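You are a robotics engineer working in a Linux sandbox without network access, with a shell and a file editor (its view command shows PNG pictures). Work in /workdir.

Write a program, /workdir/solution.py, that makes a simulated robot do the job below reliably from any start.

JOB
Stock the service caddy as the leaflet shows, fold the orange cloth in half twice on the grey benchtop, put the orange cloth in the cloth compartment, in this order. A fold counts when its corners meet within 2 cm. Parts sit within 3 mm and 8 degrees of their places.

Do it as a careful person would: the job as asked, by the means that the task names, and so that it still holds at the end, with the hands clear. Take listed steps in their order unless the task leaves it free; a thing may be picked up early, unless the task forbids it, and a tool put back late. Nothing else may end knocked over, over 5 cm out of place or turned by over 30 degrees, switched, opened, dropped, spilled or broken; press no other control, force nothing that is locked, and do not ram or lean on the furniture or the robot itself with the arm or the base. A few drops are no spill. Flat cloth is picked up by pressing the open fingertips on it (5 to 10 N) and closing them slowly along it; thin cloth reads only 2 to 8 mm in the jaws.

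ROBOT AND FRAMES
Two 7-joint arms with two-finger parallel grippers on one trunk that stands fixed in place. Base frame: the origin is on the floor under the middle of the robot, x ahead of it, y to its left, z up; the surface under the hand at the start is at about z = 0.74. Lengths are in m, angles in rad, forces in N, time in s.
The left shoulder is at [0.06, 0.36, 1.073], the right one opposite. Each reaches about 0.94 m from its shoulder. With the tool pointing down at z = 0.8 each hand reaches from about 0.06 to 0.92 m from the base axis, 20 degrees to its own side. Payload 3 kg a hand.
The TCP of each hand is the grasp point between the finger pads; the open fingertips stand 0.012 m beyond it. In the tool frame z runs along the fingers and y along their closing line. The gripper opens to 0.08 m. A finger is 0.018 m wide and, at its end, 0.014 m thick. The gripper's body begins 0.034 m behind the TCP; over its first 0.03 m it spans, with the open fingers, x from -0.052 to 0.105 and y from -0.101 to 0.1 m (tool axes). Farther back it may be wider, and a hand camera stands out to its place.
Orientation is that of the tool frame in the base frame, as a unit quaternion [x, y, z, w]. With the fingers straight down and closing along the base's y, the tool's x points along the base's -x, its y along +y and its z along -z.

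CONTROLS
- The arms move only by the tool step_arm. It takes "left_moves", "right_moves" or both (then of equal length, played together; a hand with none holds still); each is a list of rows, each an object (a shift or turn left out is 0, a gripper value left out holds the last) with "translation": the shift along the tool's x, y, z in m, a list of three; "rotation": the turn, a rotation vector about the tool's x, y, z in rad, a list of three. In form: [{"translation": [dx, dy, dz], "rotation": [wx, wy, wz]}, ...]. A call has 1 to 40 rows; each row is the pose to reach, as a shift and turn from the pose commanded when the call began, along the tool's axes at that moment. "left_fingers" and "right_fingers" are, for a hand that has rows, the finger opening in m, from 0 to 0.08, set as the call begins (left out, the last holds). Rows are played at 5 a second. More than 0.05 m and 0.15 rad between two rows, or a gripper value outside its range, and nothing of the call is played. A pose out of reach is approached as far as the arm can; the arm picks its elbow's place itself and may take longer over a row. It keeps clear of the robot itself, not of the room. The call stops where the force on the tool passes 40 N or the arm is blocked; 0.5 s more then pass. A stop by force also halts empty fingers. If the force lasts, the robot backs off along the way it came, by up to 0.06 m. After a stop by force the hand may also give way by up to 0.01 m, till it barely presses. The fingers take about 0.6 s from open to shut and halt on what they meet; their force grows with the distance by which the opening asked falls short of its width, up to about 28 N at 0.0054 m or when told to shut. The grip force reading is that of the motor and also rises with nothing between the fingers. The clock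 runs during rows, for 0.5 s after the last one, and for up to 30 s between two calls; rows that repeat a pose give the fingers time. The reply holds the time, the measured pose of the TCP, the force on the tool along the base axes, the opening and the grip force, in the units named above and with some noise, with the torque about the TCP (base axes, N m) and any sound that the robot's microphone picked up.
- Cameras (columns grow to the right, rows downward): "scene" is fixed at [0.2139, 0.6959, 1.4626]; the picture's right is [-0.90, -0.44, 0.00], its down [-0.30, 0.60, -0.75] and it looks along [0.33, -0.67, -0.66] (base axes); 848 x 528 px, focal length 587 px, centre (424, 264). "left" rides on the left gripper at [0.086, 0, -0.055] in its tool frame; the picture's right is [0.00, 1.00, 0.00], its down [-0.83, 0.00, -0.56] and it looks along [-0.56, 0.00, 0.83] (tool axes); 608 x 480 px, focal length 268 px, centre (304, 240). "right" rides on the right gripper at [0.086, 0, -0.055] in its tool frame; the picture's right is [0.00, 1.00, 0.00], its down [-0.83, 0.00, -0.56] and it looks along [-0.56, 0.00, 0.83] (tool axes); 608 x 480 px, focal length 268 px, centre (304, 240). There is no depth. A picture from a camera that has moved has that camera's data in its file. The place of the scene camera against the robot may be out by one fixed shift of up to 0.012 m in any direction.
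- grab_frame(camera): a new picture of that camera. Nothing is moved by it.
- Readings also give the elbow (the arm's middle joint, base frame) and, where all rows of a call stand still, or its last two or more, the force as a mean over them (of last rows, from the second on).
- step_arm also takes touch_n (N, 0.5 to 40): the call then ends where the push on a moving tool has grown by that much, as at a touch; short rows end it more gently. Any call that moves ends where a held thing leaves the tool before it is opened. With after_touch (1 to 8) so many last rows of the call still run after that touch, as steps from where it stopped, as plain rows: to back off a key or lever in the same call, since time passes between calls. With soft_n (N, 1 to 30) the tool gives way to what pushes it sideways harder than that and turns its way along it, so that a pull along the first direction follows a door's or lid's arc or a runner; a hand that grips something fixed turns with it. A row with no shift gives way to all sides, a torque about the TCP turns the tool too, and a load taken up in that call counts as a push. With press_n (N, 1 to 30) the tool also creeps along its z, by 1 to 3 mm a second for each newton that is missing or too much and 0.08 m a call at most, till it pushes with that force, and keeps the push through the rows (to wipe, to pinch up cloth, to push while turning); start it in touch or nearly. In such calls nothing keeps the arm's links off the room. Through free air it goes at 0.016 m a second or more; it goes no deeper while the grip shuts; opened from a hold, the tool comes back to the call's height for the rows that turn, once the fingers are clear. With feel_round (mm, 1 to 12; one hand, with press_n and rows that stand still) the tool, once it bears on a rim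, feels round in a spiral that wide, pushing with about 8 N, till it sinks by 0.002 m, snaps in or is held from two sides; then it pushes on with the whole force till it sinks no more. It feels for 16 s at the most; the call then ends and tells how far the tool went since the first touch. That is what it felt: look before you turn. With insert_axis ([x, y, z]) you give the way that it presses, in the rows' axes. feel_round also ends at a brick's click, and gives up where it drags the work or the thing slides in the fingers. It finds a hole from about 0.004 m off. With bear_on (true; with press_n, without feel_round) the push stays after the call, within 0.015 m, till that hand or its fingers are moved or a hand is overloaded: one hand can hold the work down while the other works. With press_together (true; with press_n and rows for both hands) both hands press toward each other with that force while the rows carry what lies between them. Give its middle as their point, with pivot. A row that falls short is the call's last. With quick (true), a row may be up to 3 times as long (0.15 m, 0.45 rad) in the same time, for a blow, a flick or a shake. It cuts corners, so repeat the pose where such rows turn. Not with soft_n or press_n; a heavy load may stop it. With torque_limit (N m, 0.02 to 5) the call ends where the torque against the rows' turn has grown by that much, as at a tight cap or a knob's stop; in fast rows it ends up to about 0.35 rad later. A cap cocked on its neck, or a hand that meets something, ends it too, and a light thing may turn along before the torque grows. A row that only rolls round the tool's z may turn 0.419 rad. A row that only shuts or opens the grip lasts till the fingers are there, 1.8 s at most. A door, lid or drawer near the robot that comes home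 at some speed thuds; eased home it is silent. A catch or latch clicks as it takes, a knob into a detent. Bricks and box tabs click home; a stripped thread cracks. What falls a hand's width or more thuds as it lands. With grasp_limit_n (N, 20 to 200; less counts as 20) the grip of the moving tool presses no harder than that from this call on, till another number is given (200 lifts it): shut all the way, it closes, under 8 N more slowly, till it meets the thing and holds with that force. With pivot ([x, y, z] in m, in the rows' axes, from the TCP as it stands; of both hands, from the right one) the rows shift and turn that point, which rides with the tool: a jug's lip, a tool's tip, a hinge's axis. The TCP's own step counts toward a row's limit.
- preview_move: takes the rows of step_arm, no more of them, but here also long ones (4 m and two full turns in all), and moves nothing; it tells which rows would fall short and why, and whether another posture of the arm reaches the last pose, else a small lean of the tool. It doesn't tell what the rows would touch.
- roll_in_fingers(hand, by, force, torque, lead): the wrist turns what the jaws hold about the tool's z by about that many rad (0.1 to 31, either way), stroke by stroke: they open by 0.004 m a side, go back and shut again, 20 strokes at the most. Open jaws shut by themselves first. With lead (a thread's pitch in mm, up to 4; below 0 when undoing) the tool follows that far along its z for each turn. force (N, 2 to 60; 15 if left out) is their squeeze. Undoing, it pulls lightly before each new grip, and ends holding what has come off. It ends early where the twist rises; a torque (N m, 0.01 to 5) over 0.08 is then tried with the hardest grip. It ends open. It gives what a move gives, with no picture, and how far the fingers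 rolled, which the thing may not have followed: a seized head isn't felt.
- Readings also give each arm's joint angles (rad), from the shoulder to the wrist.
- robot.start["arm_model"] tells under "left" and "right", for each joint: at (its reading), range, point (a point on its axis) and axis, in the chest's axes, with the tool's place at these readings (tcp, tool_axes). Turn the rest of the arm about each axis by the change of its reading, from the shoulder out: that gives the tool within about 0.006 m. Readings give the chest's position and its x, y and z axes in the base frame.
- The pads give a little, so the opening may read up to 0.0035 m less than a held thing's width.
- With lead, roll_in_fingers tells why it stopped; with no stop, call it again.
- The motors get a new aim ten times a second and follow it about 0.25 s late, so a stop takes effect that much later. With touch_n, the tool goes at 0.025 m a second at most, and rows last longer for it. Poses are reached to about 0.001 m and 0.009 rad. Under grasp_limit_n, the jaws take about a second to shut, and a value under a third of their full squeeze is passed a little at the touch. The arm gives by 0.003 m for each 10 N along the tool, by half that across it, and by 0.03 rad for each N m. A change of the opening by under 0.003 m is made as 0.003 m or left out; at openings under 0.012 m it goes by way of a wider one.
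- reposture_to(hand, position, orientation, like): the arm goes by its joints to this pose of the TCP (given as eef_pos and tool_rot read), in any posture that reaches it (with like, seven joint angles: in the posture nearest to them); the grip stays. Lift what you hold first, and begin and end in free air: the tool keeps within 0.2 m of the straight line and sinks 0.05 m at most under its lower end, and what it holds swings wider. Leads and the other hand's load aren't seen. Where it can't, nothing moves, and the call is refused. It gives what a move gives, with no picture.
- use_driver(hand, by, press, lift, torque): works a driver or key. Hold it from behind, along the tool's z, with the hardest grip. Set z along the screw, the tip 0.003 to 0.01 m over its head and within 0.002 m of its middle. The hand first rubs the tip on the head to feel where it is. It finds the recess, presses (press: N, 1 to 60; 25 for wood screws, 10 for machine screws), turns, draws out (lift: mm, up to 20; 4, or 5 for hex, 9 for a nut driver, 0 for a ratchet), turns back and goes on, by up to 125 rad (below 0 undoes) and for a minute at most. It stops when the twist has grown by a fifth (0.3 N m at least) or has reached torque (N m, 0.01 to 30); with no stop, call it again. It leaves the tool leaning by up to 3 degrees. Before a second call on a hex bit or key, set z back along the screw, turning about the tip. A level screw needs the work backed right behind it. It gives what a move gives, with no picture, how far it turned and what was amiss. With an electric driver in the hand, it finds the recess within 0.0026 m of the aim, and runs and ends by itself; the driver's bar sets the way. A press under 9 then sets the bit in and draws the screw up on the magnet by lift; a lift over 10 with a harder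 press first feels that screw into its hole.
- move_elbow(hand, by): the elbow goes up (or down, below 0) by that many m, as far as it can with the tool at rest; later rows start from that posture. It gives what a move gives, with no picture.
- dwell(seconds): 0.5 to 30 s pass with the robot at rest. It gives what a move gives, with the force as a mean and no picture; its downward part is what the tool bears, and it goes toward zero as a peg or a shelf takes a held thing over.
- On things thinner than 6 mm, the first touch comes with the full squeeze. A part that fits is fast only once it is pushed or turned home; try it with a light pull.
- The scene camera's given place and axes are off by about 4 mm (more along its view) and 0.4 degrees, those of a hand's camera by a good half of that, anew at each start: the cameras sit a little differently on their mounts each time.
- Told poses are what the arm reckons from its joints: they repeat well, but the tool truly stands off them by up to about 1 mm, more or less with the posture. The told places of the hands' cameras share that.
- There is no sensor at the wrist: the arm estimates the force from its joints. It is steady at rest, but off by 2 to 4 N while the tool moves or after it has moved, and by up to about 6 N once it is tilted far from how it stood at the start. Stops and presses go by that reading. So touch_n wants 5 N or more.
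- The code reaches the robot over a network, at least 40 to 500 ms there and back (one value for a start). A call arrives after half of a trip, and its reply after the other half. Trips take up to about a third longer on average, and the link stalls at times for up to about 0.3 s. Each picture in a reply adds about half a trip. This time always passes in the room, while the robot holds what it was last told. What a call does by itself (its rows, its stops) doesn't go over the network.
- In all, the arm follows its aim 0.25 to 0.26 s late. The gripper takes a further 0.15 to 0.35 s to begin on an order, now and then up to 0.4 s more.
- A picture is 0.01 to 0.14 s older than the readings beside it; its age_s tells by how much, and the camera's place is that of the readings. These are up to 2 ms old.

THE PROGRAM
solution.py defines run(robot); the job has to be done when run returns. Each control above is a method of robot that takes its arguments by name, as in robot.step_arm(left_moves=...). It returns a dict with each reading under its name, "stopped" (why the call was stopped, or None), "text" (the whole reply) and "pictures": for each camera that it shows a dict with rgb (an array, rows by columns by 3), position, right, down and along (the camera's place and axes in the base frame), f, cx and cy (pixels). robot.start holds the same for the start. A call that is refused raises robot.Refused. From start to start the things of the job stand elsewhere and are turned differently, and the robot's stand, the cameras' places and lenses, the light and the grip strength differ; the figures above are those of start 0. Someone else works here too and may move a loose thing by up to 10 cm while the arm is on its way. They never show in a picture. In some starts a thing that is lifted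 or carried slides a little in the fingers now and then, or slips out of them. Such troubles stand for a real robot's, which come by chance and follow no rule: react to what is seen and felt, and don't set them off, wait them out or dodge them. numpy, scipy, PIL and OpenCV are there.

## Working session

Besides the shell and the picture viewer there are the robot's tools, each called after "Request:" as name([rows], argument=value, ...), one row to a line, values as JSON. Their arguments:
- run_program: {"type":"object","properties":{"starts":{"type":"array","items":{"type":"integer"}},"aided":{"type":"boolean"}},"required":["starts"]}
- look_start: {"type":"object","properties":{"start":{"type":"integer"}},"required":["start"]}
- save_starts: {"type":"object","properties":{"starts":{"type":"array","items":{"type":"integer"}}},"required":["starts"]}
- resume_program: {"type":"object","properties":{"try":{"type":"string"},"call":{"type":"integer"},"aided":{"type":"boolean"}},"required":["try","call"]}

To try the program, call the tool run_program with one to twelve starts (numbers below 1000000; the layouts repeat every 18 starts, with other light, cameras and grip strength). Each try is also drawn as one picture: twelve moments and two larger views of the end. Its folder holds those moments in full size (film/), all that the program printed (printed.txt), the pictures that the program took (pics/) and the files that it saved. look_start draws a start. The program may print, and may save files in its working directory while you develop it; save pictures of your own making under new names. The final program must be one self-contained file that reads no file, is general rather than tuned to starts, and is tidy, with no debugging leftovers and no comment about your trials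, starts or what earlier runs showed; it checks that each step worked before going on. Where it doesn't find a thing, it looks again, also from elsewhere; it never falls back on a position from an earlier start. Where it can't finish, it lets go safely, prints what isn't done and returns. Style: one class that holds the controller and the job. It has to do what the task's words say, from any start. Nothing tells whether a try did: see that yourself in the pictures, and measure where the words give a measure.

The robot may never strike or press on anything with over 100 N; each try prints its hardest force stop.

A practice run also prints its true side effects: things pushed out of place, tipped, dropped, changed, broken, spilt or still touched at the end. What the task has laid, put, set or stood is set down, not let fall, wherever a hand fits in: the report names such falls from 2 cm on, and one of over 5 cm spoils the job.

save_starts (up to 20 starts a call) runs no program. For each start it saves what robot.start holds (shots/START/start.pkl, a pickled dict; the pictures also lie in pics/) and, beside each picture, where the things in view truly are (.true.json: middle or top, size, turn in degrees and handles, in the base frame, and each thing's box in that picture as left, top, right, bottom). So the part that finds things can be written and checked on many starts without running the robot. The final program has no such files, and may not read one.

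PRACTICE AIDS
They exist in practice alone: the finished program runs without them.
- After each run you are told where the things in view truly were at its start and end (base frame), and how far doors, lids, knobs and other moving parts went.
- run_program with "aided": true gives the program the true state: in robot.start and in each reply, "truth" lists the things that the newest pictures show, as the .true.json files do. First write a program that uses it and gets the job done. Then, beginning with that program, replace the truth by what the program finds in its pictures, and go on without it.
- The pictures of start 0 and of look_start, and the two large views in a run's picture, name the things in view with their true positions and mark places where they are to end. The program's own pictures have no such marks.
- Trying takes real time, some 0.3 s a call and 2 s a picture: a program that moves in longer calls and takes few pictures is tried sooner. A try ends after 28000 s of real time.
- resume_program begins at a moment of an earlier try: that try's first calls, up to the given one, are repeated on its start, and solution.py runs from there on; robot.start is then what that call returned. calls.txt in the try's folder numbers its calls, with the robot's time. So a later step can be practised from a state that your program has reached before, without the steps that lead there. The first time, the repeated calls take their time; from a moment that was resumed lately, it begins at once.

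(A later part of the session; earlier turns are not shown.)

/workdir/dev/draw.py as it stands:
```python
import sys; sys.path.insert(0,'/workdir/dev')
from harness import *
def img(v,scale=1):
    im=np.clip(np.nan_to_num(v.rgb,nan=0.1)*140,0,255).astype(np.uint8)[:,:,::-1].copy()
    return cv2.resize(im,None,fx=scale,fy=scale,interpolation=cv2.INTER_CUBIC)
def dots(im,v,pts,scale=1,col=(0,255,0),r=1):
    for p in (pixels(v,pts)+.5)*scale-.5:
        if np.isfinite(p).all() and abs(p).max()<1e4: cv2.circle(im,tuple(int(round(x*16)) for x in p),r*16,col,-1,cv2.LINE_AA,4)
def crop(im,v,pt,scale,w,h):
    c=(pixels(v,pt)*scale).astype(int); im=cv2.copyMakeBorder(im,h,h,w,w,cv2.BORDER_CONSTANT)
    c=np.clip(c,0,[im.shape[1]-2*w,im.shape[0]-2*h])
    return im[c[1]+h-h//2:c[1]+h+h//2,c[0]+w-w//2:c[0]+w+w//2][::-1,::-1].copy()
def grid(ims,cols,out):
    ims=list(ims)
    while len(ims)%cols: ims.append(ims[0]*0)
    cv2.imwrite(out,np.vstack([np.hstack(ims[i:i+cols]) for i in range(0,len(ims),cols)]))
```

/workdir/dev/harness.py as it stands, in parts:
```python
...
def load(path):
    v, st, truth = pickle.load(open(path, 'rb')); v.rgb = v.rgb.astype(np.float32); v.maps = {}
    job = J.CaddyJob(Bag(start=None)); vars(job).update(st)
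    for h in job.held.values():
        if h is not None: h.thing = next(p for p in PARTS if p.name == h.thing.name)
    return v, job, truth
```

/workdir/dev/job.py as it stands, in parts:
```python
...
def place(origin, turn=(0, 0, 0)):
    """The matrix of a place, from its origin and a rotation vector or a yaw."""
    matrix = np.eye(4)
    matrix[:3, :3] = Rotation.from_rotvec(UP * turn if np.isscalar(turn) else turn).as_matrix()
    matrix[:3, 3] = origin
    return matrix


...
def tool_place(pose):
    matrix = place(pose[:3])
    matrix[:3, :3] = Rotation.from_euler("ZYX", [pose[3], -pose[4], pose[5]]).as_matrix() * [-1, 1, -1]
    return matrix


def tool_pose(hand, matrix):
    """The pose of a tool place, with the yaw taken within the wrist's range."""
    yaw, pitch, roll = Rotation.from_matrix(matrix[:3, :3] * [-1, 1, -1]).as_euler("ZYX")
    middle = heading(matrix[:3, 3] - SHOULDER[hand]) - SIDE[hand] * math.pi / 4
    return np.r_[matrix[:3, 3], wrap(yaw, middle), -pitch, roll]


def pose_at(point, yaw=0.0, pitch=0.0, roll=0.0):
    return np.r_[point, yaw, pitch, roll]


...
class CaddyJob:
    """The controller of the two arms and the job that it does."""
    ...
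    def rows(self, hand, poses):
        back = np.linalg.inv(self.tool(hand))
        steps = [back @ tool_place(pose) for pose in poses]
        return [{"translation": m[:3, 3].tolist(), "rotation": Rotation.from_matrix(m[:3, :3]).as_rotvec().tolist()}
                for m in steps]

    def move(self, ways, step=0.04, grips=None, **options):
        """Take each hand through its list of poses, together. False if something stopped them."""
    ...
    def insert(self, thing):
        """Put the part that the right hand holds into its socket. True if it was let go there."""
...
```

```bash
cd /workdir; cat src/f_cloth.py src/z_run.py; cat dev/harness.py dev/cl.py solution.py dev/sum.py
```

```text
    # ------------------------------------------------------------ handling the cloth

    def free_top(self):
        """The corners (near right, far left) of the benchtop between its edges, the leaflet and the caddy."""
        foot = carry(self.leaflet, lattice([0], [-LEAFLET_WIDTH / 2, LEAFLET_WIDTH / 2], [0]))[:, 0].min()
        right = carry(self.caddy, rectangle(CADDY_SIZE))[:, 1].max()
        near, left, _ = carry(self.bench, [-BENCH_SIZE[0] / 2, BENCH_SIZE[1] / 2, 0])
        return np.array([near, right]), np.array([min(foot, near + 0.42), left])

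    def over(self, spot, height=0.0):
        """The TCP's place when the fingertips are this high over a spot of the bench."""
        return np.r_[spot[:2], self.table + FINGERTIP + height]

    def see_cloth(self, middle=None):
        """The outline of the cloth as both hands see it from above; None if they do not."""
        low, high = self.free_top()
        middle = (low + high) / 2 if middle is None else middle
        goals = {hand: viewing(np.r_[middle + [0, SIDE[hand] * 0.16], self.table], 0.36, 0, -0.25) for hand in HANDS}
        self.move({hand: [np.r_[self.pose(hand)[:2], goals[hand][2], self.pose(hand)[3:]], goals[hand]] for hand in HANDS})
        views = [self.look(hand) for hand in HANDS]
        axes = [np.arange(a, b, 0.001) for a, b in zip(low - [0.06, 0.24], high + [0.16, 0.05])]
        spots = lattice(*axes, [self.table + 0.002])
        shown = np.fmin(*[sample(likeness(view, "orange"), pixels(view, spots)) for view in views])
        self.views = views
        return traced(shown.reshape(len(axes[0]), -1) > 0.5, spots[0, :2], 0.001)

    def pinch_pose(self, hand, spot, yaw):
        """A pose for a pinch at the spot whose closing line is as nearly across this heading as the room allows."""
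        natural = 0.6 * heading(spot - SHOULDER[hand][:2])
        options = [pose_at(self.over(spot), wrap(yaw + turn, natural, math.pi), pitch)
                   for turn in np.arange(-5, 6) * 0.3 for pitch in (0, 0.15, 0.3)]
        options.sort(key=lambda pose: abs(wrap(pose[3] - yaw, 0, math.pi)) + 3 * pose[4])
        return next((pose for pose in options if self.clearance(hand, [pose, shifted(pose, UP * 0.1)], 0.04) > 0.008), None)

    def pinch(self, poses, opening=0.04):
        """Pinch the cloth up with these hands. True if each has it."""
        self.move({hand: [np.r_[pose[:2], max(self.pose(hand)[2] - 0.1, pose[2] + 0.07), pose[3:]], shifted(pose, UP * 0.025)]
                   for hand, pose in poses.items()}, grips={hand: opening for hand in poses})
        for hand, pose in poses.items():
            if self.move({hand: [shifted(pose, UP * 0.005)]}, step=0.005, touch_n=8):
                self.move({hand: [shifted(pose, UP * -0.001)]}, step=0.0012, touch_n=6)
            self.grip({hand: 0}, 7, press_n=7)
        return all(self.opening(hand) > 0.0007 for hand in poses)

    def release(self, hands):
        self.grip({hand: 0.03 for hand in hands}, 4)
        self.move({hand: [shifted(self.pose(hand), UP * 0.06)] for hand in hands}, step=0.02)

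    def reaching(self, hand, point, yaw):
        """The most upright pose in which the hand gets to the point."""
        poses = [pose_at(point, yaw, pitch) for pitch in np.arange(0, 1.01, 0.1)]
        return next((pose for pose in poses if arm_shape(hand, shifted(pose, UP * 0.02))[0]), poses[-1])

    def lay(self, spots, yaws, way, length, drag):
        """Lift the held cloth till it hangs free over the spots, and lay it down along a way."""
        lifted = {}
        for hand, spot in spots.items():
            start, top = self.pose(hand), self.reaching(hand, self.over(spot, length + 0.005), yaws[hand])
            lifted[hand] = [shifted(start, UP * 0.02), np.r_[0.7 * start[:2] + 0.3 * top[:2], 0.3 * start[2] + 0.7 * top[2],
                                                             (start[3:] + top[3:]) / 2]] + [top] * 8
        self.move(lifted, step=0.03)
        course = [(0.3 * drag, length - 0.025), (0.8 * drag + 0.04, length - 0.075), (length + drag - 0.04, 0.03), (length + drag - 0.015, 0.008)]
        self.move({hand: [self.reaching(hand, self.over(spot + along * way, height), yaws[hand]) for along, height in course]
                   for hand, spot in spots.items()}, step=0.02)
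        self.release(list(spots))

    def draw_out(self, spot, inward):
        """Hang the cloth from a point of its rim and lay it down along the bench."""
        low, high = self.free_top()
        hand = "left" if spot[1] > (low[1] + high[1]) / 2 else "right"
        pose = self.pinch_pose(hand, spot + 0.012 * inward, heading(inward))
        self.park(OTHER[hand])
        if pose is None or not self.pinch({hand: pose}):
            return False
        way = np.array([0, SIDE[hand]])
        self.lay({hand: (low + high) / 2 - 0.25 * way}, {hand: -SIDE[hand] * 1.2}, way, 0.4, 0.1)
        return True

    def take_both(self, holds):
        """Pinch the cloth at two points of its rim. Returns the hands' poses, or None."""
        holds = sorted(holds, key=lambda hold: -hold[0][1])
        poses = {hand: self.pinch_pose(hand, spot + 0.012 * inward, heading(inward)) for hand, (spot, inward) in zip(HANDS, holds)}
        return poses if all(pose is not None for pose in poses.values()) and self.pinch(poses) else None

    def spread(self, holds, length):
        """Hang the cloth from two points of its rim and lay it down flat."""
        low, high = self.free_top()
        poses = self.take_both(holds)
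        if poses is None:
            return False
        width = np.linalg.norm((poses["left"] - poses["right"])[:2])
        if self.outward:
            end = min(high[0] - 0.07, low[0] + length + 0.02)
            middle, way, drag = np.array([low[0] - 0.02, (low[1] + high[1]) / 2]), np.array([1, 0]), end - length - low[0] + 0.035
        else:
            middle, way = np.array([high[0], (low[1] + high[1]) / 2]), np.array([-1, 0])
            drag = high[0] - low[0] - length
        self.lay({hand: middle + [0, SIDE[hand] * width / 2] for hand in HANDS}, {hand: -SIDE[hand] * 0.3 for hand in HANDS},
                 way, length, drag)
        return True

    def flatten(self):
        """Spread the cloth out flat. Returns its corners."""
        for _ in range(9):
            ring = self.see_cloth()
            square = oblong_of(ring, CLOTH_SIDE, CLOTH_SIDE, 0.016)
            if square is not None:
                return square
            hem, (broad, slim) = hem_of(ring), ends_of(ring)
            length = np.linalg.norm(ring[broad] - ring[slim])
            if hem and signed_area(ring) > 0.5 * CLOTH_SIDE**2:
                self.spread([(corner.tip, corner.inward) for corner in hem], CLOTH_SIDE)
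            elif length > 0.35:
                axis = unit(ring[broad] - ring[slim])
                shoulder = max((broad - 45, broad + 45), key=lambda i: abs(cross(ring[i % len(ring)] - ring[broad], axis)))
                self.spread([rim_hold(ring, shoulder), rim_hold(ring, slim)], 0.24)
            else:
                self.draw_out(*rim_hold(ring, broad))
        raise RuntimeError("the cloth could not be spread out")

    def turn_over(self, goals, rise):
        """Carry the held cloth in an arc to these poses and let it go there."""
        share = (1 - np.cos(np.linspace(0, math.pi, 21)[1:])) / 2
        arcs = {hand: [shifted(self.pose(hand) + t * (goal - self.pose(hand)), UP * 2 * rise * math.sqrt(t * (1 - t))) for t in share]
                for hand, goal in goals.items()}
        self.move(arcs, step=0.025)
        self.release(list(goals))

    def first_fold(self, corners):
        """Lay the near edge on the far one."""
        corners = np.roll(corners, -np.argmin((corners + np.roll(corners, -1, 0))[:, 0]), 0)
        inward = unit(corners.mean(0) - corners)
        poses = self.take_both([(corners[i], inward[i]) for i in (0, 1)])
        if poses is None:
            return False
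        goals = {hand: pose_at(self.over(corners[i] + 0.012 * inward[i], 0.008), 0, 0) for hand, i in zip(HANDS, (3, 2))}
        self.turn_over(goals, 0.115)
        return True

    def second_fold(self, corners):
        """Lay the left end on the right one."""
        corners = np.roll(corners, -np.argmax((corners + np.roll(corners, -1, 0))[:, 1]), 0)
        spots = [corners[far] + 0.03 * unit(corners[near] - corners[far]) + 0.018 * unit(corners[3 - far] - corners[far])
                 for far, near in ((0, 1), (3, 2))]
        hand = "left" if corners.mean(0)[1] > -0.06 else "right"
        self.park(OTHER[hand])
        pose = self.pinch_pose(hand, spots[0], heading(corners[0] - corners[1]))
        if pose is None or not self.pinch({hand: pose}):
            return False
        self.turn_over({hand: pose_at(self.over(spots[1], 0.014), *pose[3:])}, 0.11)
        return True

    # ------------------------------------------------------------ the job

    def run(self):
        self.survey()
        self.scan()
        for thing in PARTS:
            self.stock(thing)


def run(robot):
    CaddyJob(robot).run()
"""dev harness: logs calls, truth comparisons, and saves views"""
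import sys, time, pickle, traceback, os, functools
import numpy as np
import job as J
from job import *
np.set_printoptions(precision=4, suppress=True, linewidth=200)
class Spy:
    def __init__(s, robot, log): s.r = robot; s.start = robot.start; s.Refused = robot.Refused; s.truth = {}; s.log = log; s.n = 0; s.t = 0; s.take(robot.start)
    def take(s, r):
        for t in r.get('truth') or []: s.truth[t['name']] = t
        s.t = r.get('t', s.t)
    def __getattr__(s, name):
        def f(**kw):
            r = getattr(s.r, name)(**kw); s.take(r); s.n += 1
            if name == 'step_arm':
                hs = [h for h in HANDS if h + '_moves' in kw]
                extra = {k: (round(v, 4) if isinstance(v, float) else v) for k, v in kw.items() if 'moves' not in k}
                s.log(f"  . {len(kw[hs[0] + '_moves'])}r", *[f"{h[0]}{r[h + '_eef_pos']} w{r[h + '_grip_width']} F{r[h + '_force']}" for h in hs], extra or '', ('STOP ' + r['stopped'].split('): ')[-1].replace('the force on the tool ', '')[:44]) if r['stopped'] else '', [f'{k}:{v}' for k, v in r.items() if 'sound' in k or 'heard' in k or 'short' in k] or '')
            return r
        return f
def short(v):
    if isinstance(v, np.ndarray):
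        if v.shape == (4, 4): return f"[{v[:3, 3]} yaw {np.degrees(heading(v[:2, 0])):.1f} tilt {np.degrees(np.arccos(np.clip(v[2, 2], -1, 1))):.1f}]"
        return str(v.round(4).tolist()) if v.size <= 16 else f'arr{v.shape}'
    if isinstance(v, Bag):
        if hasattr(v, 'name'): return v.name.split()[0]
        if hasattr(v, 'rgb'): return 'view'
        return '{' + ' '.join(f'{k}={short(x)}' for k, x in vars(v).items()) + '}'
    if isinstance(v, (tuple, list)): return '(' + ', '.join(short(x) for x in v[:8]) + ')'
    if isinstance(v, dict): return '{' + ', '.join(f'{k}:{short(x)}' for k, x in v.items()) + '}'
    if isinstance(v, (float, np.floating)): return f'{v:.4f}'
    return 'fn' if callable(v) else str(v)
QUIET = set('tool pose opening rows move grip near room clearance parking park look in_sight standing bench_spots hover grasps still_held setting socket run cloth_spots colour_fit guesses locate travel let_go routes doubt note hold_point onward_grasps view_from approach'.split())
def make(robot, quiet=()):
    f = open('log.txt', 'w'); t0 = time.time()
    def log(*a): print(f'{spy.n:4d} {spy.t:6.1f}', *a, file=f, flush=True)
    spy = Spy(robot, log); job = J.CaddyJob(spy); job.log = log; job.spy = spy
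    def wrapm(name):
        m = getattr(job, name)
        def g(*a, **k):
            if name in ('stock', 'pick', 'insert', 'set_aside', 'scan'): log('>>', name, *[short(x) for x in a])
            c = time.process_time(); r = m(*a, **k); c = time.process_time() - c
            x = ''
            th = a[0] if a and isinstance(a[0], Bag) and hasattr(a[0], 'name') else None
            if name == 'measure_held' and job.held[a[0]]:
                h = job.held[a[0]]; M = job.tool(a[0]) @ h.matrix; T = spy.truth.get(h.thing.name)
                x = f"inhand {h.matrix[:3, 3]} lean {h.matrix[0, 2]:.3f}" + (f" ERR {1000 * (carry(M, UP * h.thing.height / 2) - T['centre']).round(4)} ttilt {T['tilt']}" if T else '')
            if name in ('measure', 'inspect') and th.name in job.places:
                m_ = job.places[th.name]; T = spy.truth.get(th.name); x = short(m_) + (f" axis {m_[:3, 2].round(2)}" if lies(m_) else '')
                if T: x += f" ERR {1000 * (carry(m_, UP * th.height / 2) - T['centre']).round(4)} " + (f"ttilt {T['tilt']}" if lies(m_) or T['tilt'] > 3 else '' if th.round else f"{wrap(np.degrees(heading(m_[:2, 0])) + 90 - T['yaw'], 0, 180):.1f}")
            if name == 'seated' and th.name in spy.truth:
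                T = spy.truth[th.name]; x = f"TRUE off {1000 * (T['centre'] - carry(job.socket(th, job.caddy), UP * th.height / 2)).round(4)} yaw {T['yaw']} tilt {T['tilt']}"
            if name == 'calibrate': x = f"{1000 * job.mount[a[0]][:3, 3]} {1000 * Rotation.from_matrix(job.mount[a[0]][:3, :3]).as_rotvec()} caddy {short(job.caddy)}"
            if name == 'scan': x = {n.split()[0]: (('L' if lies(m_) else '') + str(round(1000 * np.linalg.norm(carry(m_, UP * .027)[:2] - spy.truth[n]['centre'][:2]))) if n in spy.truth else ('L' if lies(m_) else '') + str(m_[:2, 3].round(3))) for n, m_ in job.places.items() if n not in job.stocked}
            log(name, *[short(v) for v in a if not (isinstance(v, Bag) and hasattr(v, 'rgb'))], '->', short(r), x, f'cpu {c:.1f}' if c > 1 else '')
            return r
        setattr(job, name, g)
    for name, v in vars(J.CaddyJob).items():
        if callable(v) and not name.startswith('_') and name not in QUIET and name not in quiet: wrapm(name)
    for fn in ('refine',):
        orig = getattr(J, fn)
        def g(*a, orig=orig, **k):
            r = orig(*a, **k); os.environ.get('V') and log('    refine', short(r)); return r
        setattr(J, fn, g)
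    look = job.look
    def lk(hand):
        v = look(hand)
        os.makedirs('views', exist_ok=True)
        st = {k: x for k, x in vars(job).items() if not callable(x) and k not in ("robot", "spy", "views")}
        st['reading'] = {k: x for k, x in job.reading.items() if k not in ('pictures', 'text')}
        pickle.dump((Bag(**{**vars(v), 'rgb': v.rgb.astype(np.float16)}), st, dict(spy.truth)), open(f'views/{spy.n:04d}.pkl', 'wb'))
        return v
    job.look = lk
    return job
def guard(job, fn):
    t = time.time()
    try: fn(); print('OK', round(time.time() - t))
    except Exception as e:
        job.log(traceback.format_exc()); print('EXC', repr(e)[:200])
def load(path):
    v, st, truth = pickle.load(open(path, 'rb')); v.rgb = v.rgb.astype(np.float32); v.maps = {}
    job = J.CaddyJob(Bag(start=None)); vars(job).update(st)
    for h in job.held.values():
        if h is not None: h.thing = next(p for p in PARTS if p.name == h.thing.name)
    return v, job, truth
"""cloth dev helpers"""
import sys,glob,os,re; sys.path.insert(0,'/workdir/dev')
from draw import *
def restore(robot, run, quiet=()):
    s=re.findall(r'start(\d+)',os.getcwd())[0]
    job=make(robot,quiet=tuple(quiet)+('free_top','over','reaching','edge_distance','cloth_distance'))
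    _,old,_=load(sorted(glob.glob(f'/workdir/runs/{run}_start{s}/views/*.pkl'))[-1])
    for k in 'mount grey table bench caddy leaflet places stocked'.split(): setattr(job,k,getattr(old,k))
    watch(job); return job
def ortho(job,views,T=None,ring=None,label=''):
    low,high=job.free_top(); pit=.0016
    xs=np.arange(low[0]+.44,low[0]-.06,-pit); ys=np.arange(high[1]+.03,low[1]-.05,-pit)[:420]
    sp=lattice(xs,ys,[job.table+.002]).reshape(len(xs),len(ys),3)
    a=np.array([sample(v.rgb,pixels(v,sp)) for v in views])
    k=0 if T is None or T['centre'][1]>(low[1]+high[1])/2 or len(a)==1 else 1
    im=np.where(np.isnan(a[k]),a[(k+1)%len(a)],a[k]); im=np.clip(np.nan_to_num(im)*150,0,255).astype(np.uint8)[:,:,::-1].copy()
    px=lambda p:(int(round((ys[0]-p[1])/pit)),int(round((xs[0]-p[0])/pit)))
    if ring is not None:
        for p in ring[::3]: cv2.circle(im,px(p),0,(255,0,0),-1)
        for c in corners_of(ring): cv2.putText(im,'%d'%np.degrees(c.angle),px(c.tip-.012*c.inward+[0,.012]),0,.35,(0,0,160),1)
    if T:
        for i,p in enumerate(T['own_corners']): cv2.circle(im,px(p),3,[(0,255,0),(255,255,0),(255,0,255),(255,255,255)][i],-1 if p[2]<.7425 else 1)
        label+=' open %.2f'%T['lies_open']
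    cv2.putText(im,label,(3,12),0,.4,(0,255,255),1)
    return cv2.resize(im,(400,300),interpolation=cv2.INTER_AREA)
def watch(job):
    see=job.see_cloth; os.makedirs('cloth',exist_ok=True)
    def g(*a,**k):
        ring=see(*a,**k); T=job.spy.truth.get('orange cloth'); job.T=T
        cv2.imwrite(f'cloth/{job.spy.n:04d}.png',ortho(job,job.views,T,ring,os.path.basename(os.getcwd())+f' {job.spy.n}'))
        pickle.dump((ring,T),open(f'cloth/{job.spy.n:04d}.pkl','wb'))
        if T: job.log('TRUE',T['own_corners'],T['lies_open'],T['top_z'])
        return ring
    job.see_cloth=g
if __name__=='__main__':
    rows=[[cv2.imread(p) for p in sorted(glob.glob(r+'/cloth/*.png'))] for g in sys.argv[3:] for r in sorted(glob.glob('/workdir/runs/'+g))]
    n=int(sys.argv[1]); sc=float(sys.argv[2]); out=[]
    for r in rows:
        out+=r+[np.zeros((300,400,3),np.uint8)]*(-len(r)%n)
    grid([cv2.resize(i,None,fx=sc,fy=sc,interpolation=cv2.INTER_AREA) for i in out],n,'/tmp/a.png')
import sys
sys.path.insert(0, '/workdir/dev')
from cl import *
def run(robot):
    job = make(robot,quiet=('free_top','over','reaching','edge_distance','cloth_distance')); watch(job)
    s=int(re.findall(r'start(\d+)',os.getcwd())[0]); job.outward=s in (9,13,14,15)
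    def go():
        job.survey(); job.scan()
        for th in PARTS:
            try: job.stock(th)
            except RuntimeError as e: print(e)
        job.log('STOCKED')
        job.first_fold(job.flatten())
        ring=job.see_cloth(); c=oblong_of(ring,.14,.28,.05)
        job.second_fold(c); job.see_cloth()
    guard(job, go)
"""sum.py runglob: one line per run of notable events"""
import sys,glob,re,os
for run in sorted(sum([glob.glob('/workdir/runs/'+g) for g in sys.argv[1:]],[])):
    if not os.path.exists(run+'/log.txt'): continue
    ev=[]; 
    for l in open(run+'/log.txt'):
        w=l.split()
        if len(w)<4 or not w[0].isdigit():
            if 'Error' in l: ev.append(l.strip()[:80])
            continue
        n=w[0]
        if w[2]=='>>' and w[3]=='stock': ev.append('|'+w[4][:3])
        elif w[2]=='>>' and w[3]=='scan' and int(n)>32: ev.append(f'scan{n}')
        elif w[2]=='>>' and w[3]=='set_aside': ev.append('aside')
        elif 'held thing left' in l: ev.append(f'SLIP{n}')
        elif 'STOP' in l and 'changed by' not in l: ev.append(f'STOP{n}:'+l.split('STOP')[1][:22].strip())
        elif w[2]=='find_leaflet' : ev.append('lf'+re.findall(r'([\d.]+)\)',l)[-1][:4])
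        elif w[2]=='calibrate' and float(l.split('->')[1].split()[0])<.9: ev.append('cal'+l.split('->')[1].split()[0])
        elif w[2]=='seated' and '-> False' in l: ev.append(f'UNSEATED{n}')
        elif w[2]=='insert' and '-> False' in l: ev.append(f'noins{n}')
        elif w[2]=='pick' and '-> None' in l: ev.append(f'nopick{n}')
        elif w[2]=='inspect': ev.append(f'insp{n}')
        elif w[2] in('measure','measure_held') and 'ERR' in l:
            e=[float(x) for x in re.findall(r'-?\d+\.\d*',l.split('ERR')[1].split(']')[0])]
            if max(map(abs,e))>3: ev.append(f'{w[2][-4:]}{n}:{max(map(abs,e)):.0f}mm')
            if w[2]=='measure_held':
                h=[float(x) for x in re.findall(r'-?\d+\.\d*',l.split('inhand')[1].split('ERR')[0])]
                if abs(h[0])>.004 or abs(h[3])>.05: ev.append(f'slid{n}')
        last=w
    print(run.split('/')[-1],f't={last[1]}',' '.join(ev))
```

```bash
cd /workdir; python dev/cl.py 8 0.6 '013_start14' '013_start17' '013_start7' '013_start15' '013_start2' '013_start6' '013_start13' '013_start9'; python -c "
import cv2; print(cv2.imread('/tmp/a.png').shape)"; python dev/sum.py '013*' | cut -c1-400
```

```text
(2880, 1920, 3)
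013_start13 t=1891.0 lf0.78 |whi |bla SLIP51 noins51 scan51 insp61 aside slid68 insp74 nopick76 scan76 insp86 nopick88 scan88 insp98 nopick100 scan100 insp110 scan110 scan117 |gre aside sure148:4mm nopick148 scan148 insp161 aside slid170 sure177:9mm nopick177 scan177 insp187 aside slid196 sure203:20mm nopick203 scan203 insp213 aside slid222 sure229:11mm nopick229 scan229 insp242 aside SLIP249 scan
013_start14 t=565.0 lf0.74 |whi |bla |gre |bro |yel nopick83 scan83 |pur |blu |red aside STOP221:passed its limit at 4 raise RuntimeError("the cloth could not be spread out") RuntimeError: the cloth could not be spread out
013_start15 t=489.4 lf0.72 |whi |bla held52:13mm slid57 |gre |bro |yel aside |pur aside slid122 |blu |red STOP199:passed its limit at 4 raise RuntimeError("the cloth could not be spread out") RuntimeError: the cloth could not be spread out
013_start17 t=727.9 lf0.64 |whi aside |bla |gre |bro aside |yel aside |pur |blu |red aside STOP279:passed its limit at 4 raise RuntimeError("the cloth could not be spread out") RuntimeError: the cloth could not be spread out
013_start2 t=482.0 lf0.64 |whi aside |bla |gre |bro |yel aside |pur |blu |red SLIP180 STOP195:the arm was blocked ( STOP196:the arm was blocked ( STOP199:the arm was blocked ( STOP200:the arm was blocked ( STOP208:the arm was blocked ( STOP215:the arm was blocked ( STOP220:the arm was blocked ( STOP223:passed its limit at 4 STOP228:the arm was blocked ( STOP235:the arm was blocked ( STOP236:the ar
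013_start6 t=689.8 lf0.73 |whi |bla |gre |bro |yel aside |pur |blu noins124 scan124 scan131 |red aside raise RuntimeError("the cloth could not be spread out") RuntimeError: the cloth could not be spread out
013_start7 t=393.5 lf0.78 |whi |bla |gre |bro |yel aside |pur aside SLIP115 scan115 aside slid129 |blu |red raise RuntimeError("the cloth could not be spread out") RuntimeError: the cloth could not be spread out
013_start9 t=843.9 lf0.87 |whi SLIP38 noins38 scan38 scan45 |bla aside |gre |bro |yel |pur |blu |red nopick149 scan149 nopick156 scan156 nopick162 scan162 nopick168 scan168 nopick174 scan174 nopick180 scan180 nopick186 scan186 nopick192 scan192 nopick198 scan198 nopick204 STOP262:passed its limit at 4 raise RuntimeError("the cloth could not be spread out") RuntimeError: the cloth could not be spre
```

View /tmp/a.png

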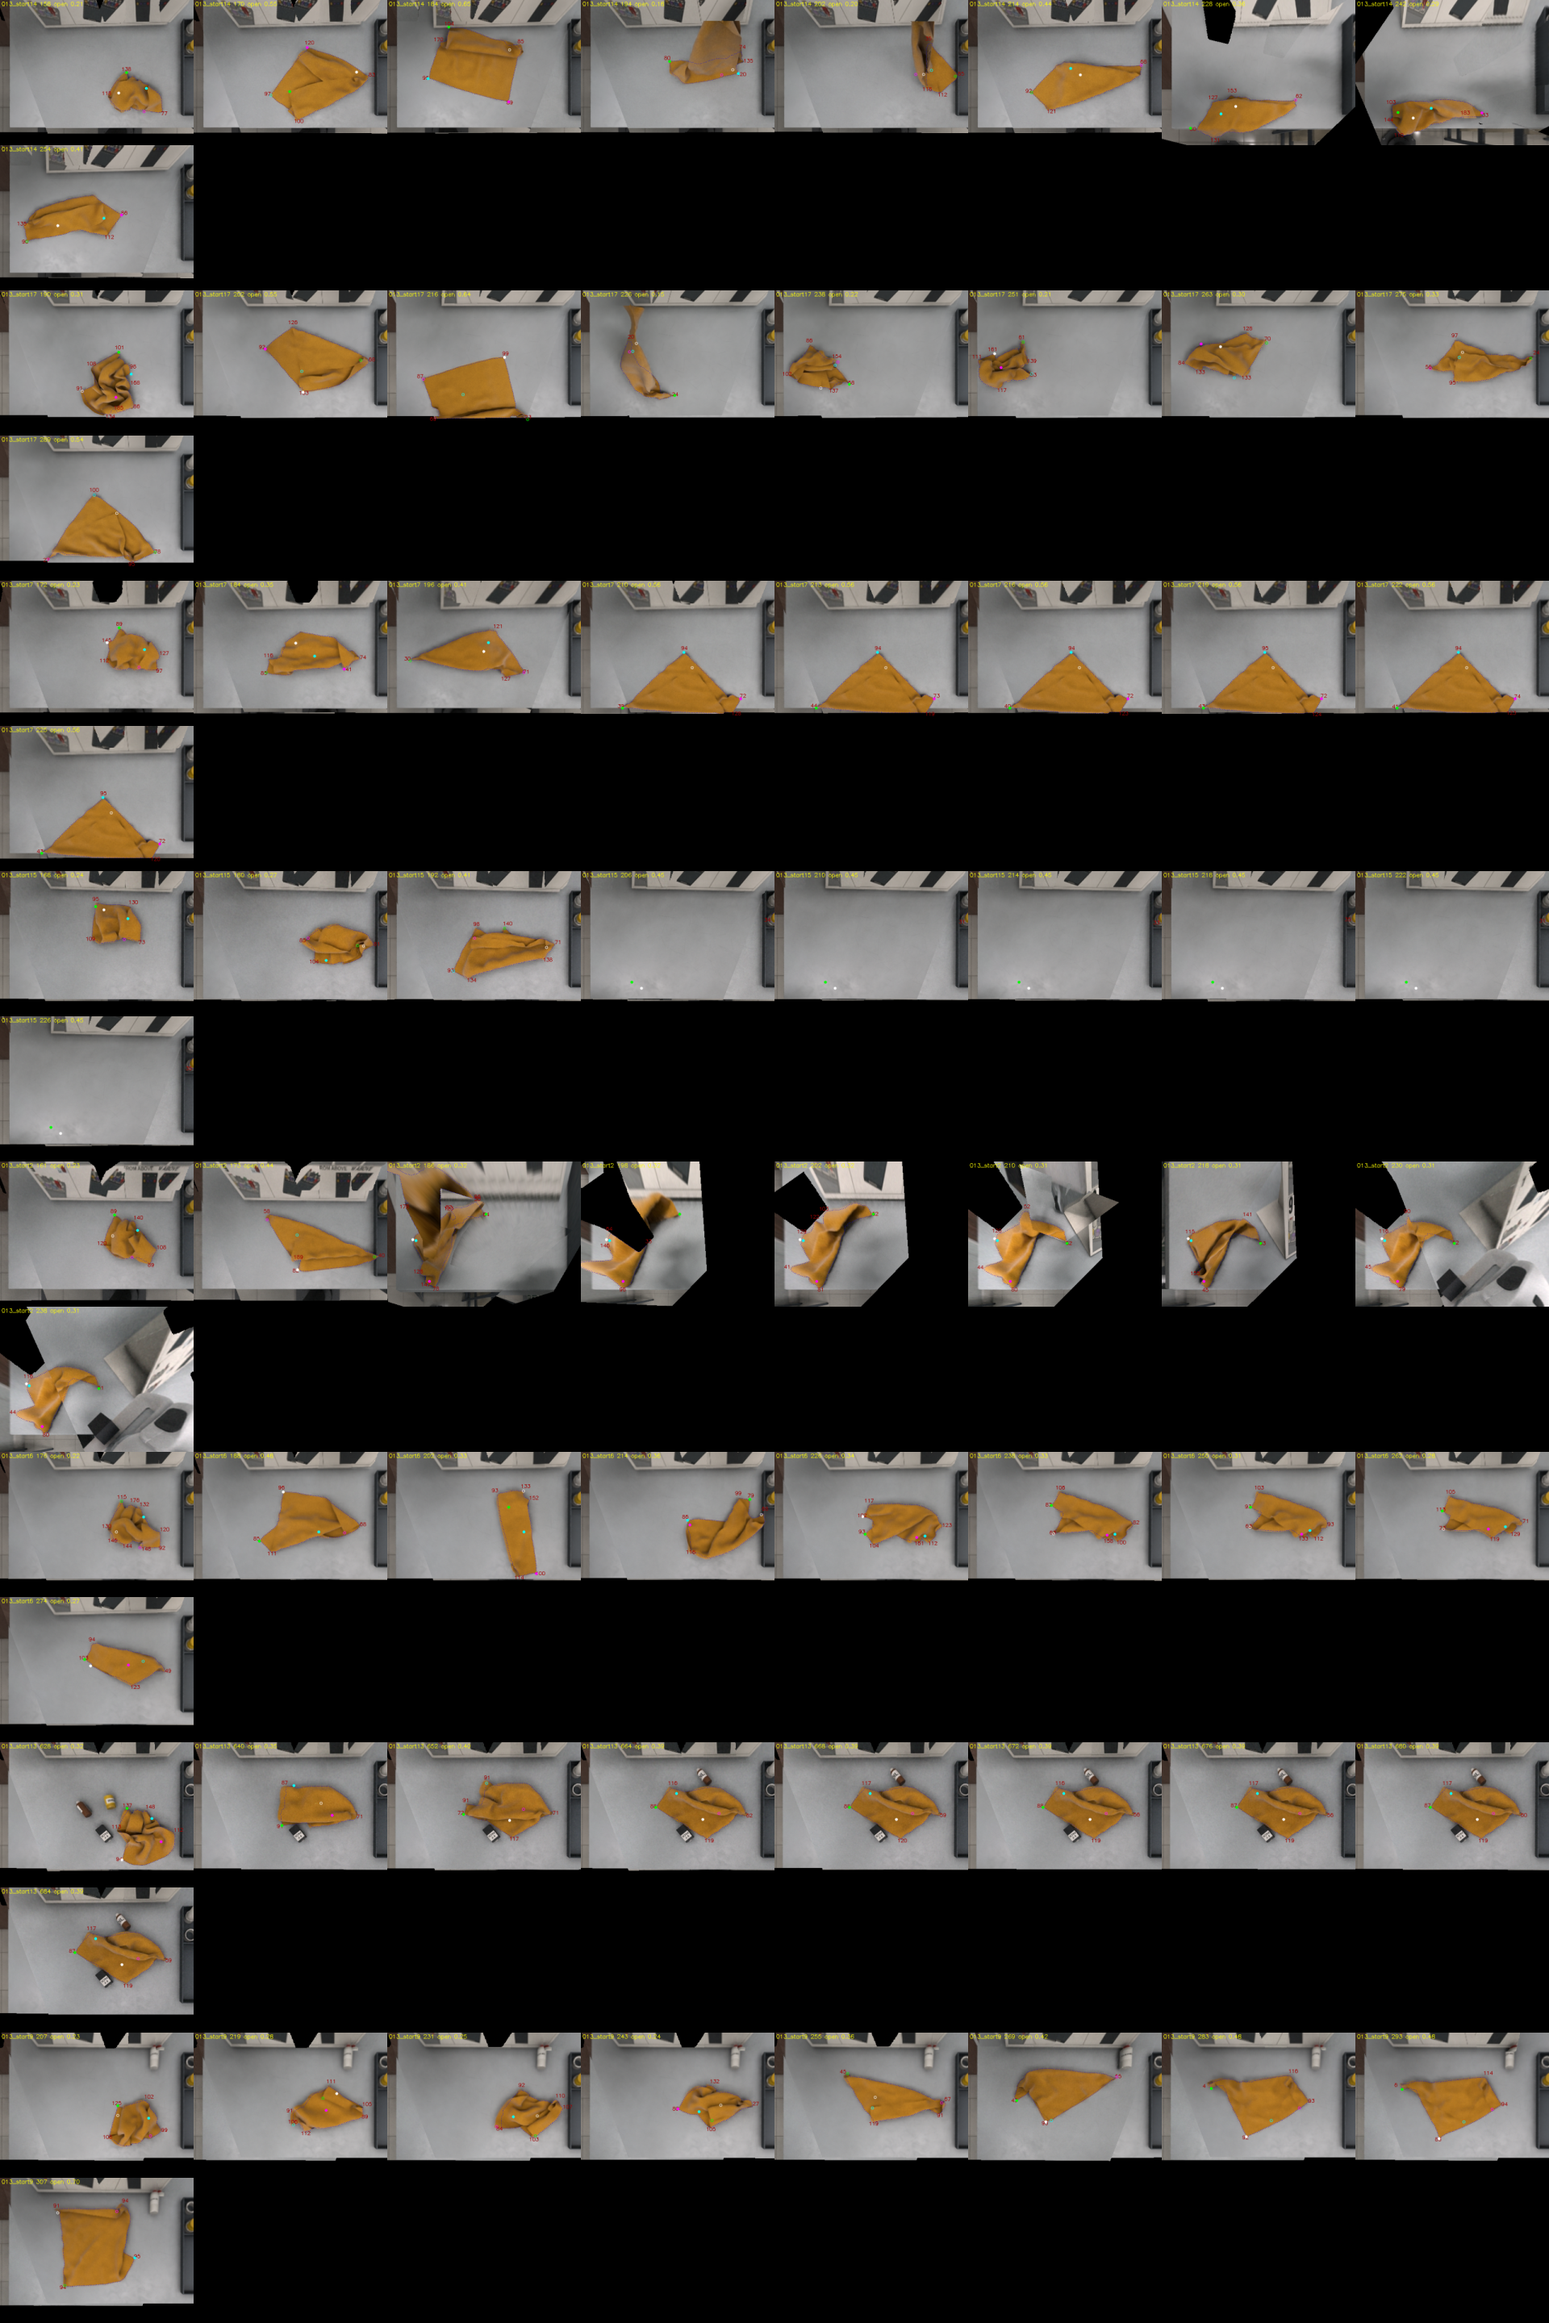

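View /workdir/start0/pics/000_scene.png

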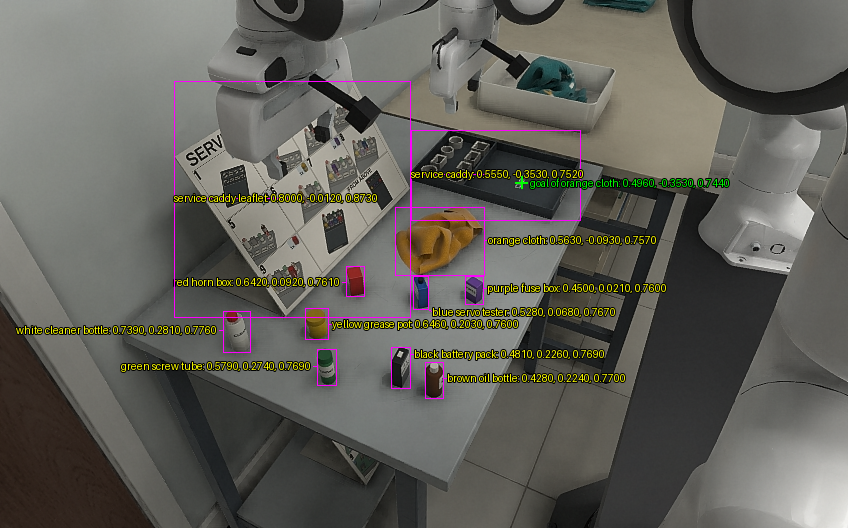

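```bash
cd /workdir; python - <<'E'
import json,glob,numpy as np
for s in range(18):
    T={}
    for f in glob.glob(f'shots/{s}/pics/*.true.json'):
        d=json.load(open(f)); d=d if isinstance(d,list) else d.get('things',d)
        for t in d: T[t['name']]=t
    c=T['service caddy']; l=T['service caddy leaflet']; o=T['orange cloth']
    cc=np.array(c.get('centre') or c.get('middle')); b=cc[:2]+[.0875,.278]
    lc=np.array(l.get('centre') or l.get('middle'))
    print(s,'near %.3f'%(b[0]-.2825),'foot~%.3f'%(lc[0]-.0965),'depth %.3f'%(lc[0]-.0965-b[0]+.2825),'y %.3f..%.3f'%(cc[1]+.1,b[1]+.41),'leaf y %.3f yaw %s'%(lc[1],l.get('yaw')),'caddyyaw',c.get('yaw'),'cloth',np.round(o['centre'],2))
print({k:v for k,v in o.items()})
E
cat > solution.py <<'E'
import sys
sys.path.insert(0, '/workdir/dev')
from cl import *
import json
def run(robot):
    job=J.CaddyJob(robot)
    s=int(re.findall(r'start(\d+)',os.getcwd())[0])
    job.move({h:[pose_at((0.48,SIDE[h]*0.26,1.05))] for h in HANDS})
    hand='left'; 
    job.move({'right':[pose_at((0.4,-0.5,1.1))]})
    out=[]
    yaw=[-1.57,-0.8,-0.3,0,0.8,1.57][s]
    for z in (0.76,0.9,1.06,1.16):
      for y in (-0.1,0.0,0.08,0.16,0.25):
        for lean in (0.3,0,-0.3,-0.6):
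            poses=[]
            for x in np.arange(0.5,0.15,-0.01):
                M=place((x,y,z),(0,-lean,0))@tool_place(pose_at((0,0,0),yaw))
                poses.append(tool_pose(hand,M))
            r=robot.preview_move(left_moves=job.rows(hand,poses))
            out.append((yaw,z,y,lean,{k:v for k,v in r.items() if k not in('pictures','truth')}))
    pickle.dump(out,open('map.pkl','wb'))
E
```

```text
0 near 0.360 foot~0.704 depth 0.343 y -0.253..0.335 leaf y -0.012 yaw -92.0 caddyyaw -90.0 cloth [ 0.56 -0.09  0.76]
1 near 0.410 foot~0.782 depth 0.372 y -0.253..0.335 leaf y -0.039 yaw -91.0 caddyyaw -90.0 cloth [ 0.6  -0.02  0.76]
2 near 0.260 foot~0.555 depth 0.295 y -0.303..0.285 leaf y -0.067 yaw -91.0 caddyyaw -90.0 cloth [ 0.41 -0.13  0.76]
3 near 0.310 foot~0.680 depth 0.370 y -0.303..0.285 leaf y -0.063 yaw -92.0 caddyyaw -90.0 cloth [ 0.41 -0.06  0.76]
4 near 0.260 foot~0.632 depth 0.372 y -0.303..0.285 leaf y -0.082 yaw -91.0 caddyyaw -90.0 cloth [ 0.36 -0.04  0.76]
5 near 0.260 foot~0.601 depth 0.341 y -0.303..0.285 leaf y 0.000 yaw -88.0 caddyyaw -90.0 cloth [ 0.39 -0.14  0.76]
6 near 0.360 foot~0.731 depth 0.371 y -0.303..0.285 leaf y -0.075 yaw -89.0 caddyyaw -90.0 cloth [ 0.52 -0.14  0.76]
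7 near 0.310 foot~0.645 depth 0.335 y -0.253..0.335 leaf y -0.017 yaw -89.0 caddyyaw -90.0 cloth [ 0.49 -0.08  0.76]
8 near 0.310 foot~0.625 depth 0.315 y -0.303..0.285 leaf y -0.073 yaw -91.0 caddyyaw -90.0 cloth [ 0.44 -0.13  0.76]
9 near 0.360 foot~0.739 depth 0.379 y -0.303..0.285 leaf y -0.016 yaw -90.0 caddyyaw -90.0 cloth [ 0.47 -0.15  0.76]
10 near 0.260 foot~0.639 depth 0.379 y -0.353..0.235 leaf y -0.137 yaw -89.0 caddyyaw -90.0 cloth [ 0.38 -0.17  0.76]
11 near 0.260 foot~0.639 depth 0.379 y -0.353..0.235 leaf y -0.067 yaw -90.0 caddyyaw -90.0 cloth [ 0.45 -0.16  0.76]
12 near 0.260 foot~0.639 depth 0.379 y -0.403..0.185 leaf y -0.190 yaw -91.0 caddyyaw -90.0 cloth [ 0.47 -0.16  0.76]
13 near 0.410 foot~0.786 depth 0.376 y -0.253..0.335 leaf y 0.003 yaw -89.0 caddyyaw -90.0 cloth [ 0.52 -0.13  0.76]
14 near 0.260 foot~0.600 depth 0.340 y -0.353..0.235 leaf y -0.092 yaw -88.0 caddyyaw -90.0 cloth [ 0.36 -0.19  0.76]
15 near 0.260 foot~0.625 depth 0.365 y -0.253..0.335 leaf y -0.013 yaw -91.0 caddyyaw -90.0 cloth [ 0.5  -0.03  0.75]
16 near 0.410 foot~0.760 depth 0.350 y -0.253..0.335 leaf y -0.018 yaw -88.0 caddyyaw -90.0 cloth [ 0.58 -0.04  0.76]
17 near 0.410 foot~0.784 depth 0.374 y -0.253..0.335 leaf y -0.025 yaw -90.0 caddyyaw -90.0 cloth [ 0.51 -0.02  0.76]
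{'name': 'orange cloth', 'centre': [0.509, -0.018, 0.755], 'corners': [[0.423, 0.042, 0.753], [0.43, -0.085, 0.741], [0.628, -0.036, 0.741], [0.579, 0.052, 0.742]], 'top_z': 0.786, 'own_corners': [[0.628, -0.036, 0.741], [0.552, -0.079, 0.741], [0.472, -0.027, 0.741], [0.493, 0.09, 0.749]], 'lies_open': 0.31, 'box': [58, 0, 219, 130]}
```

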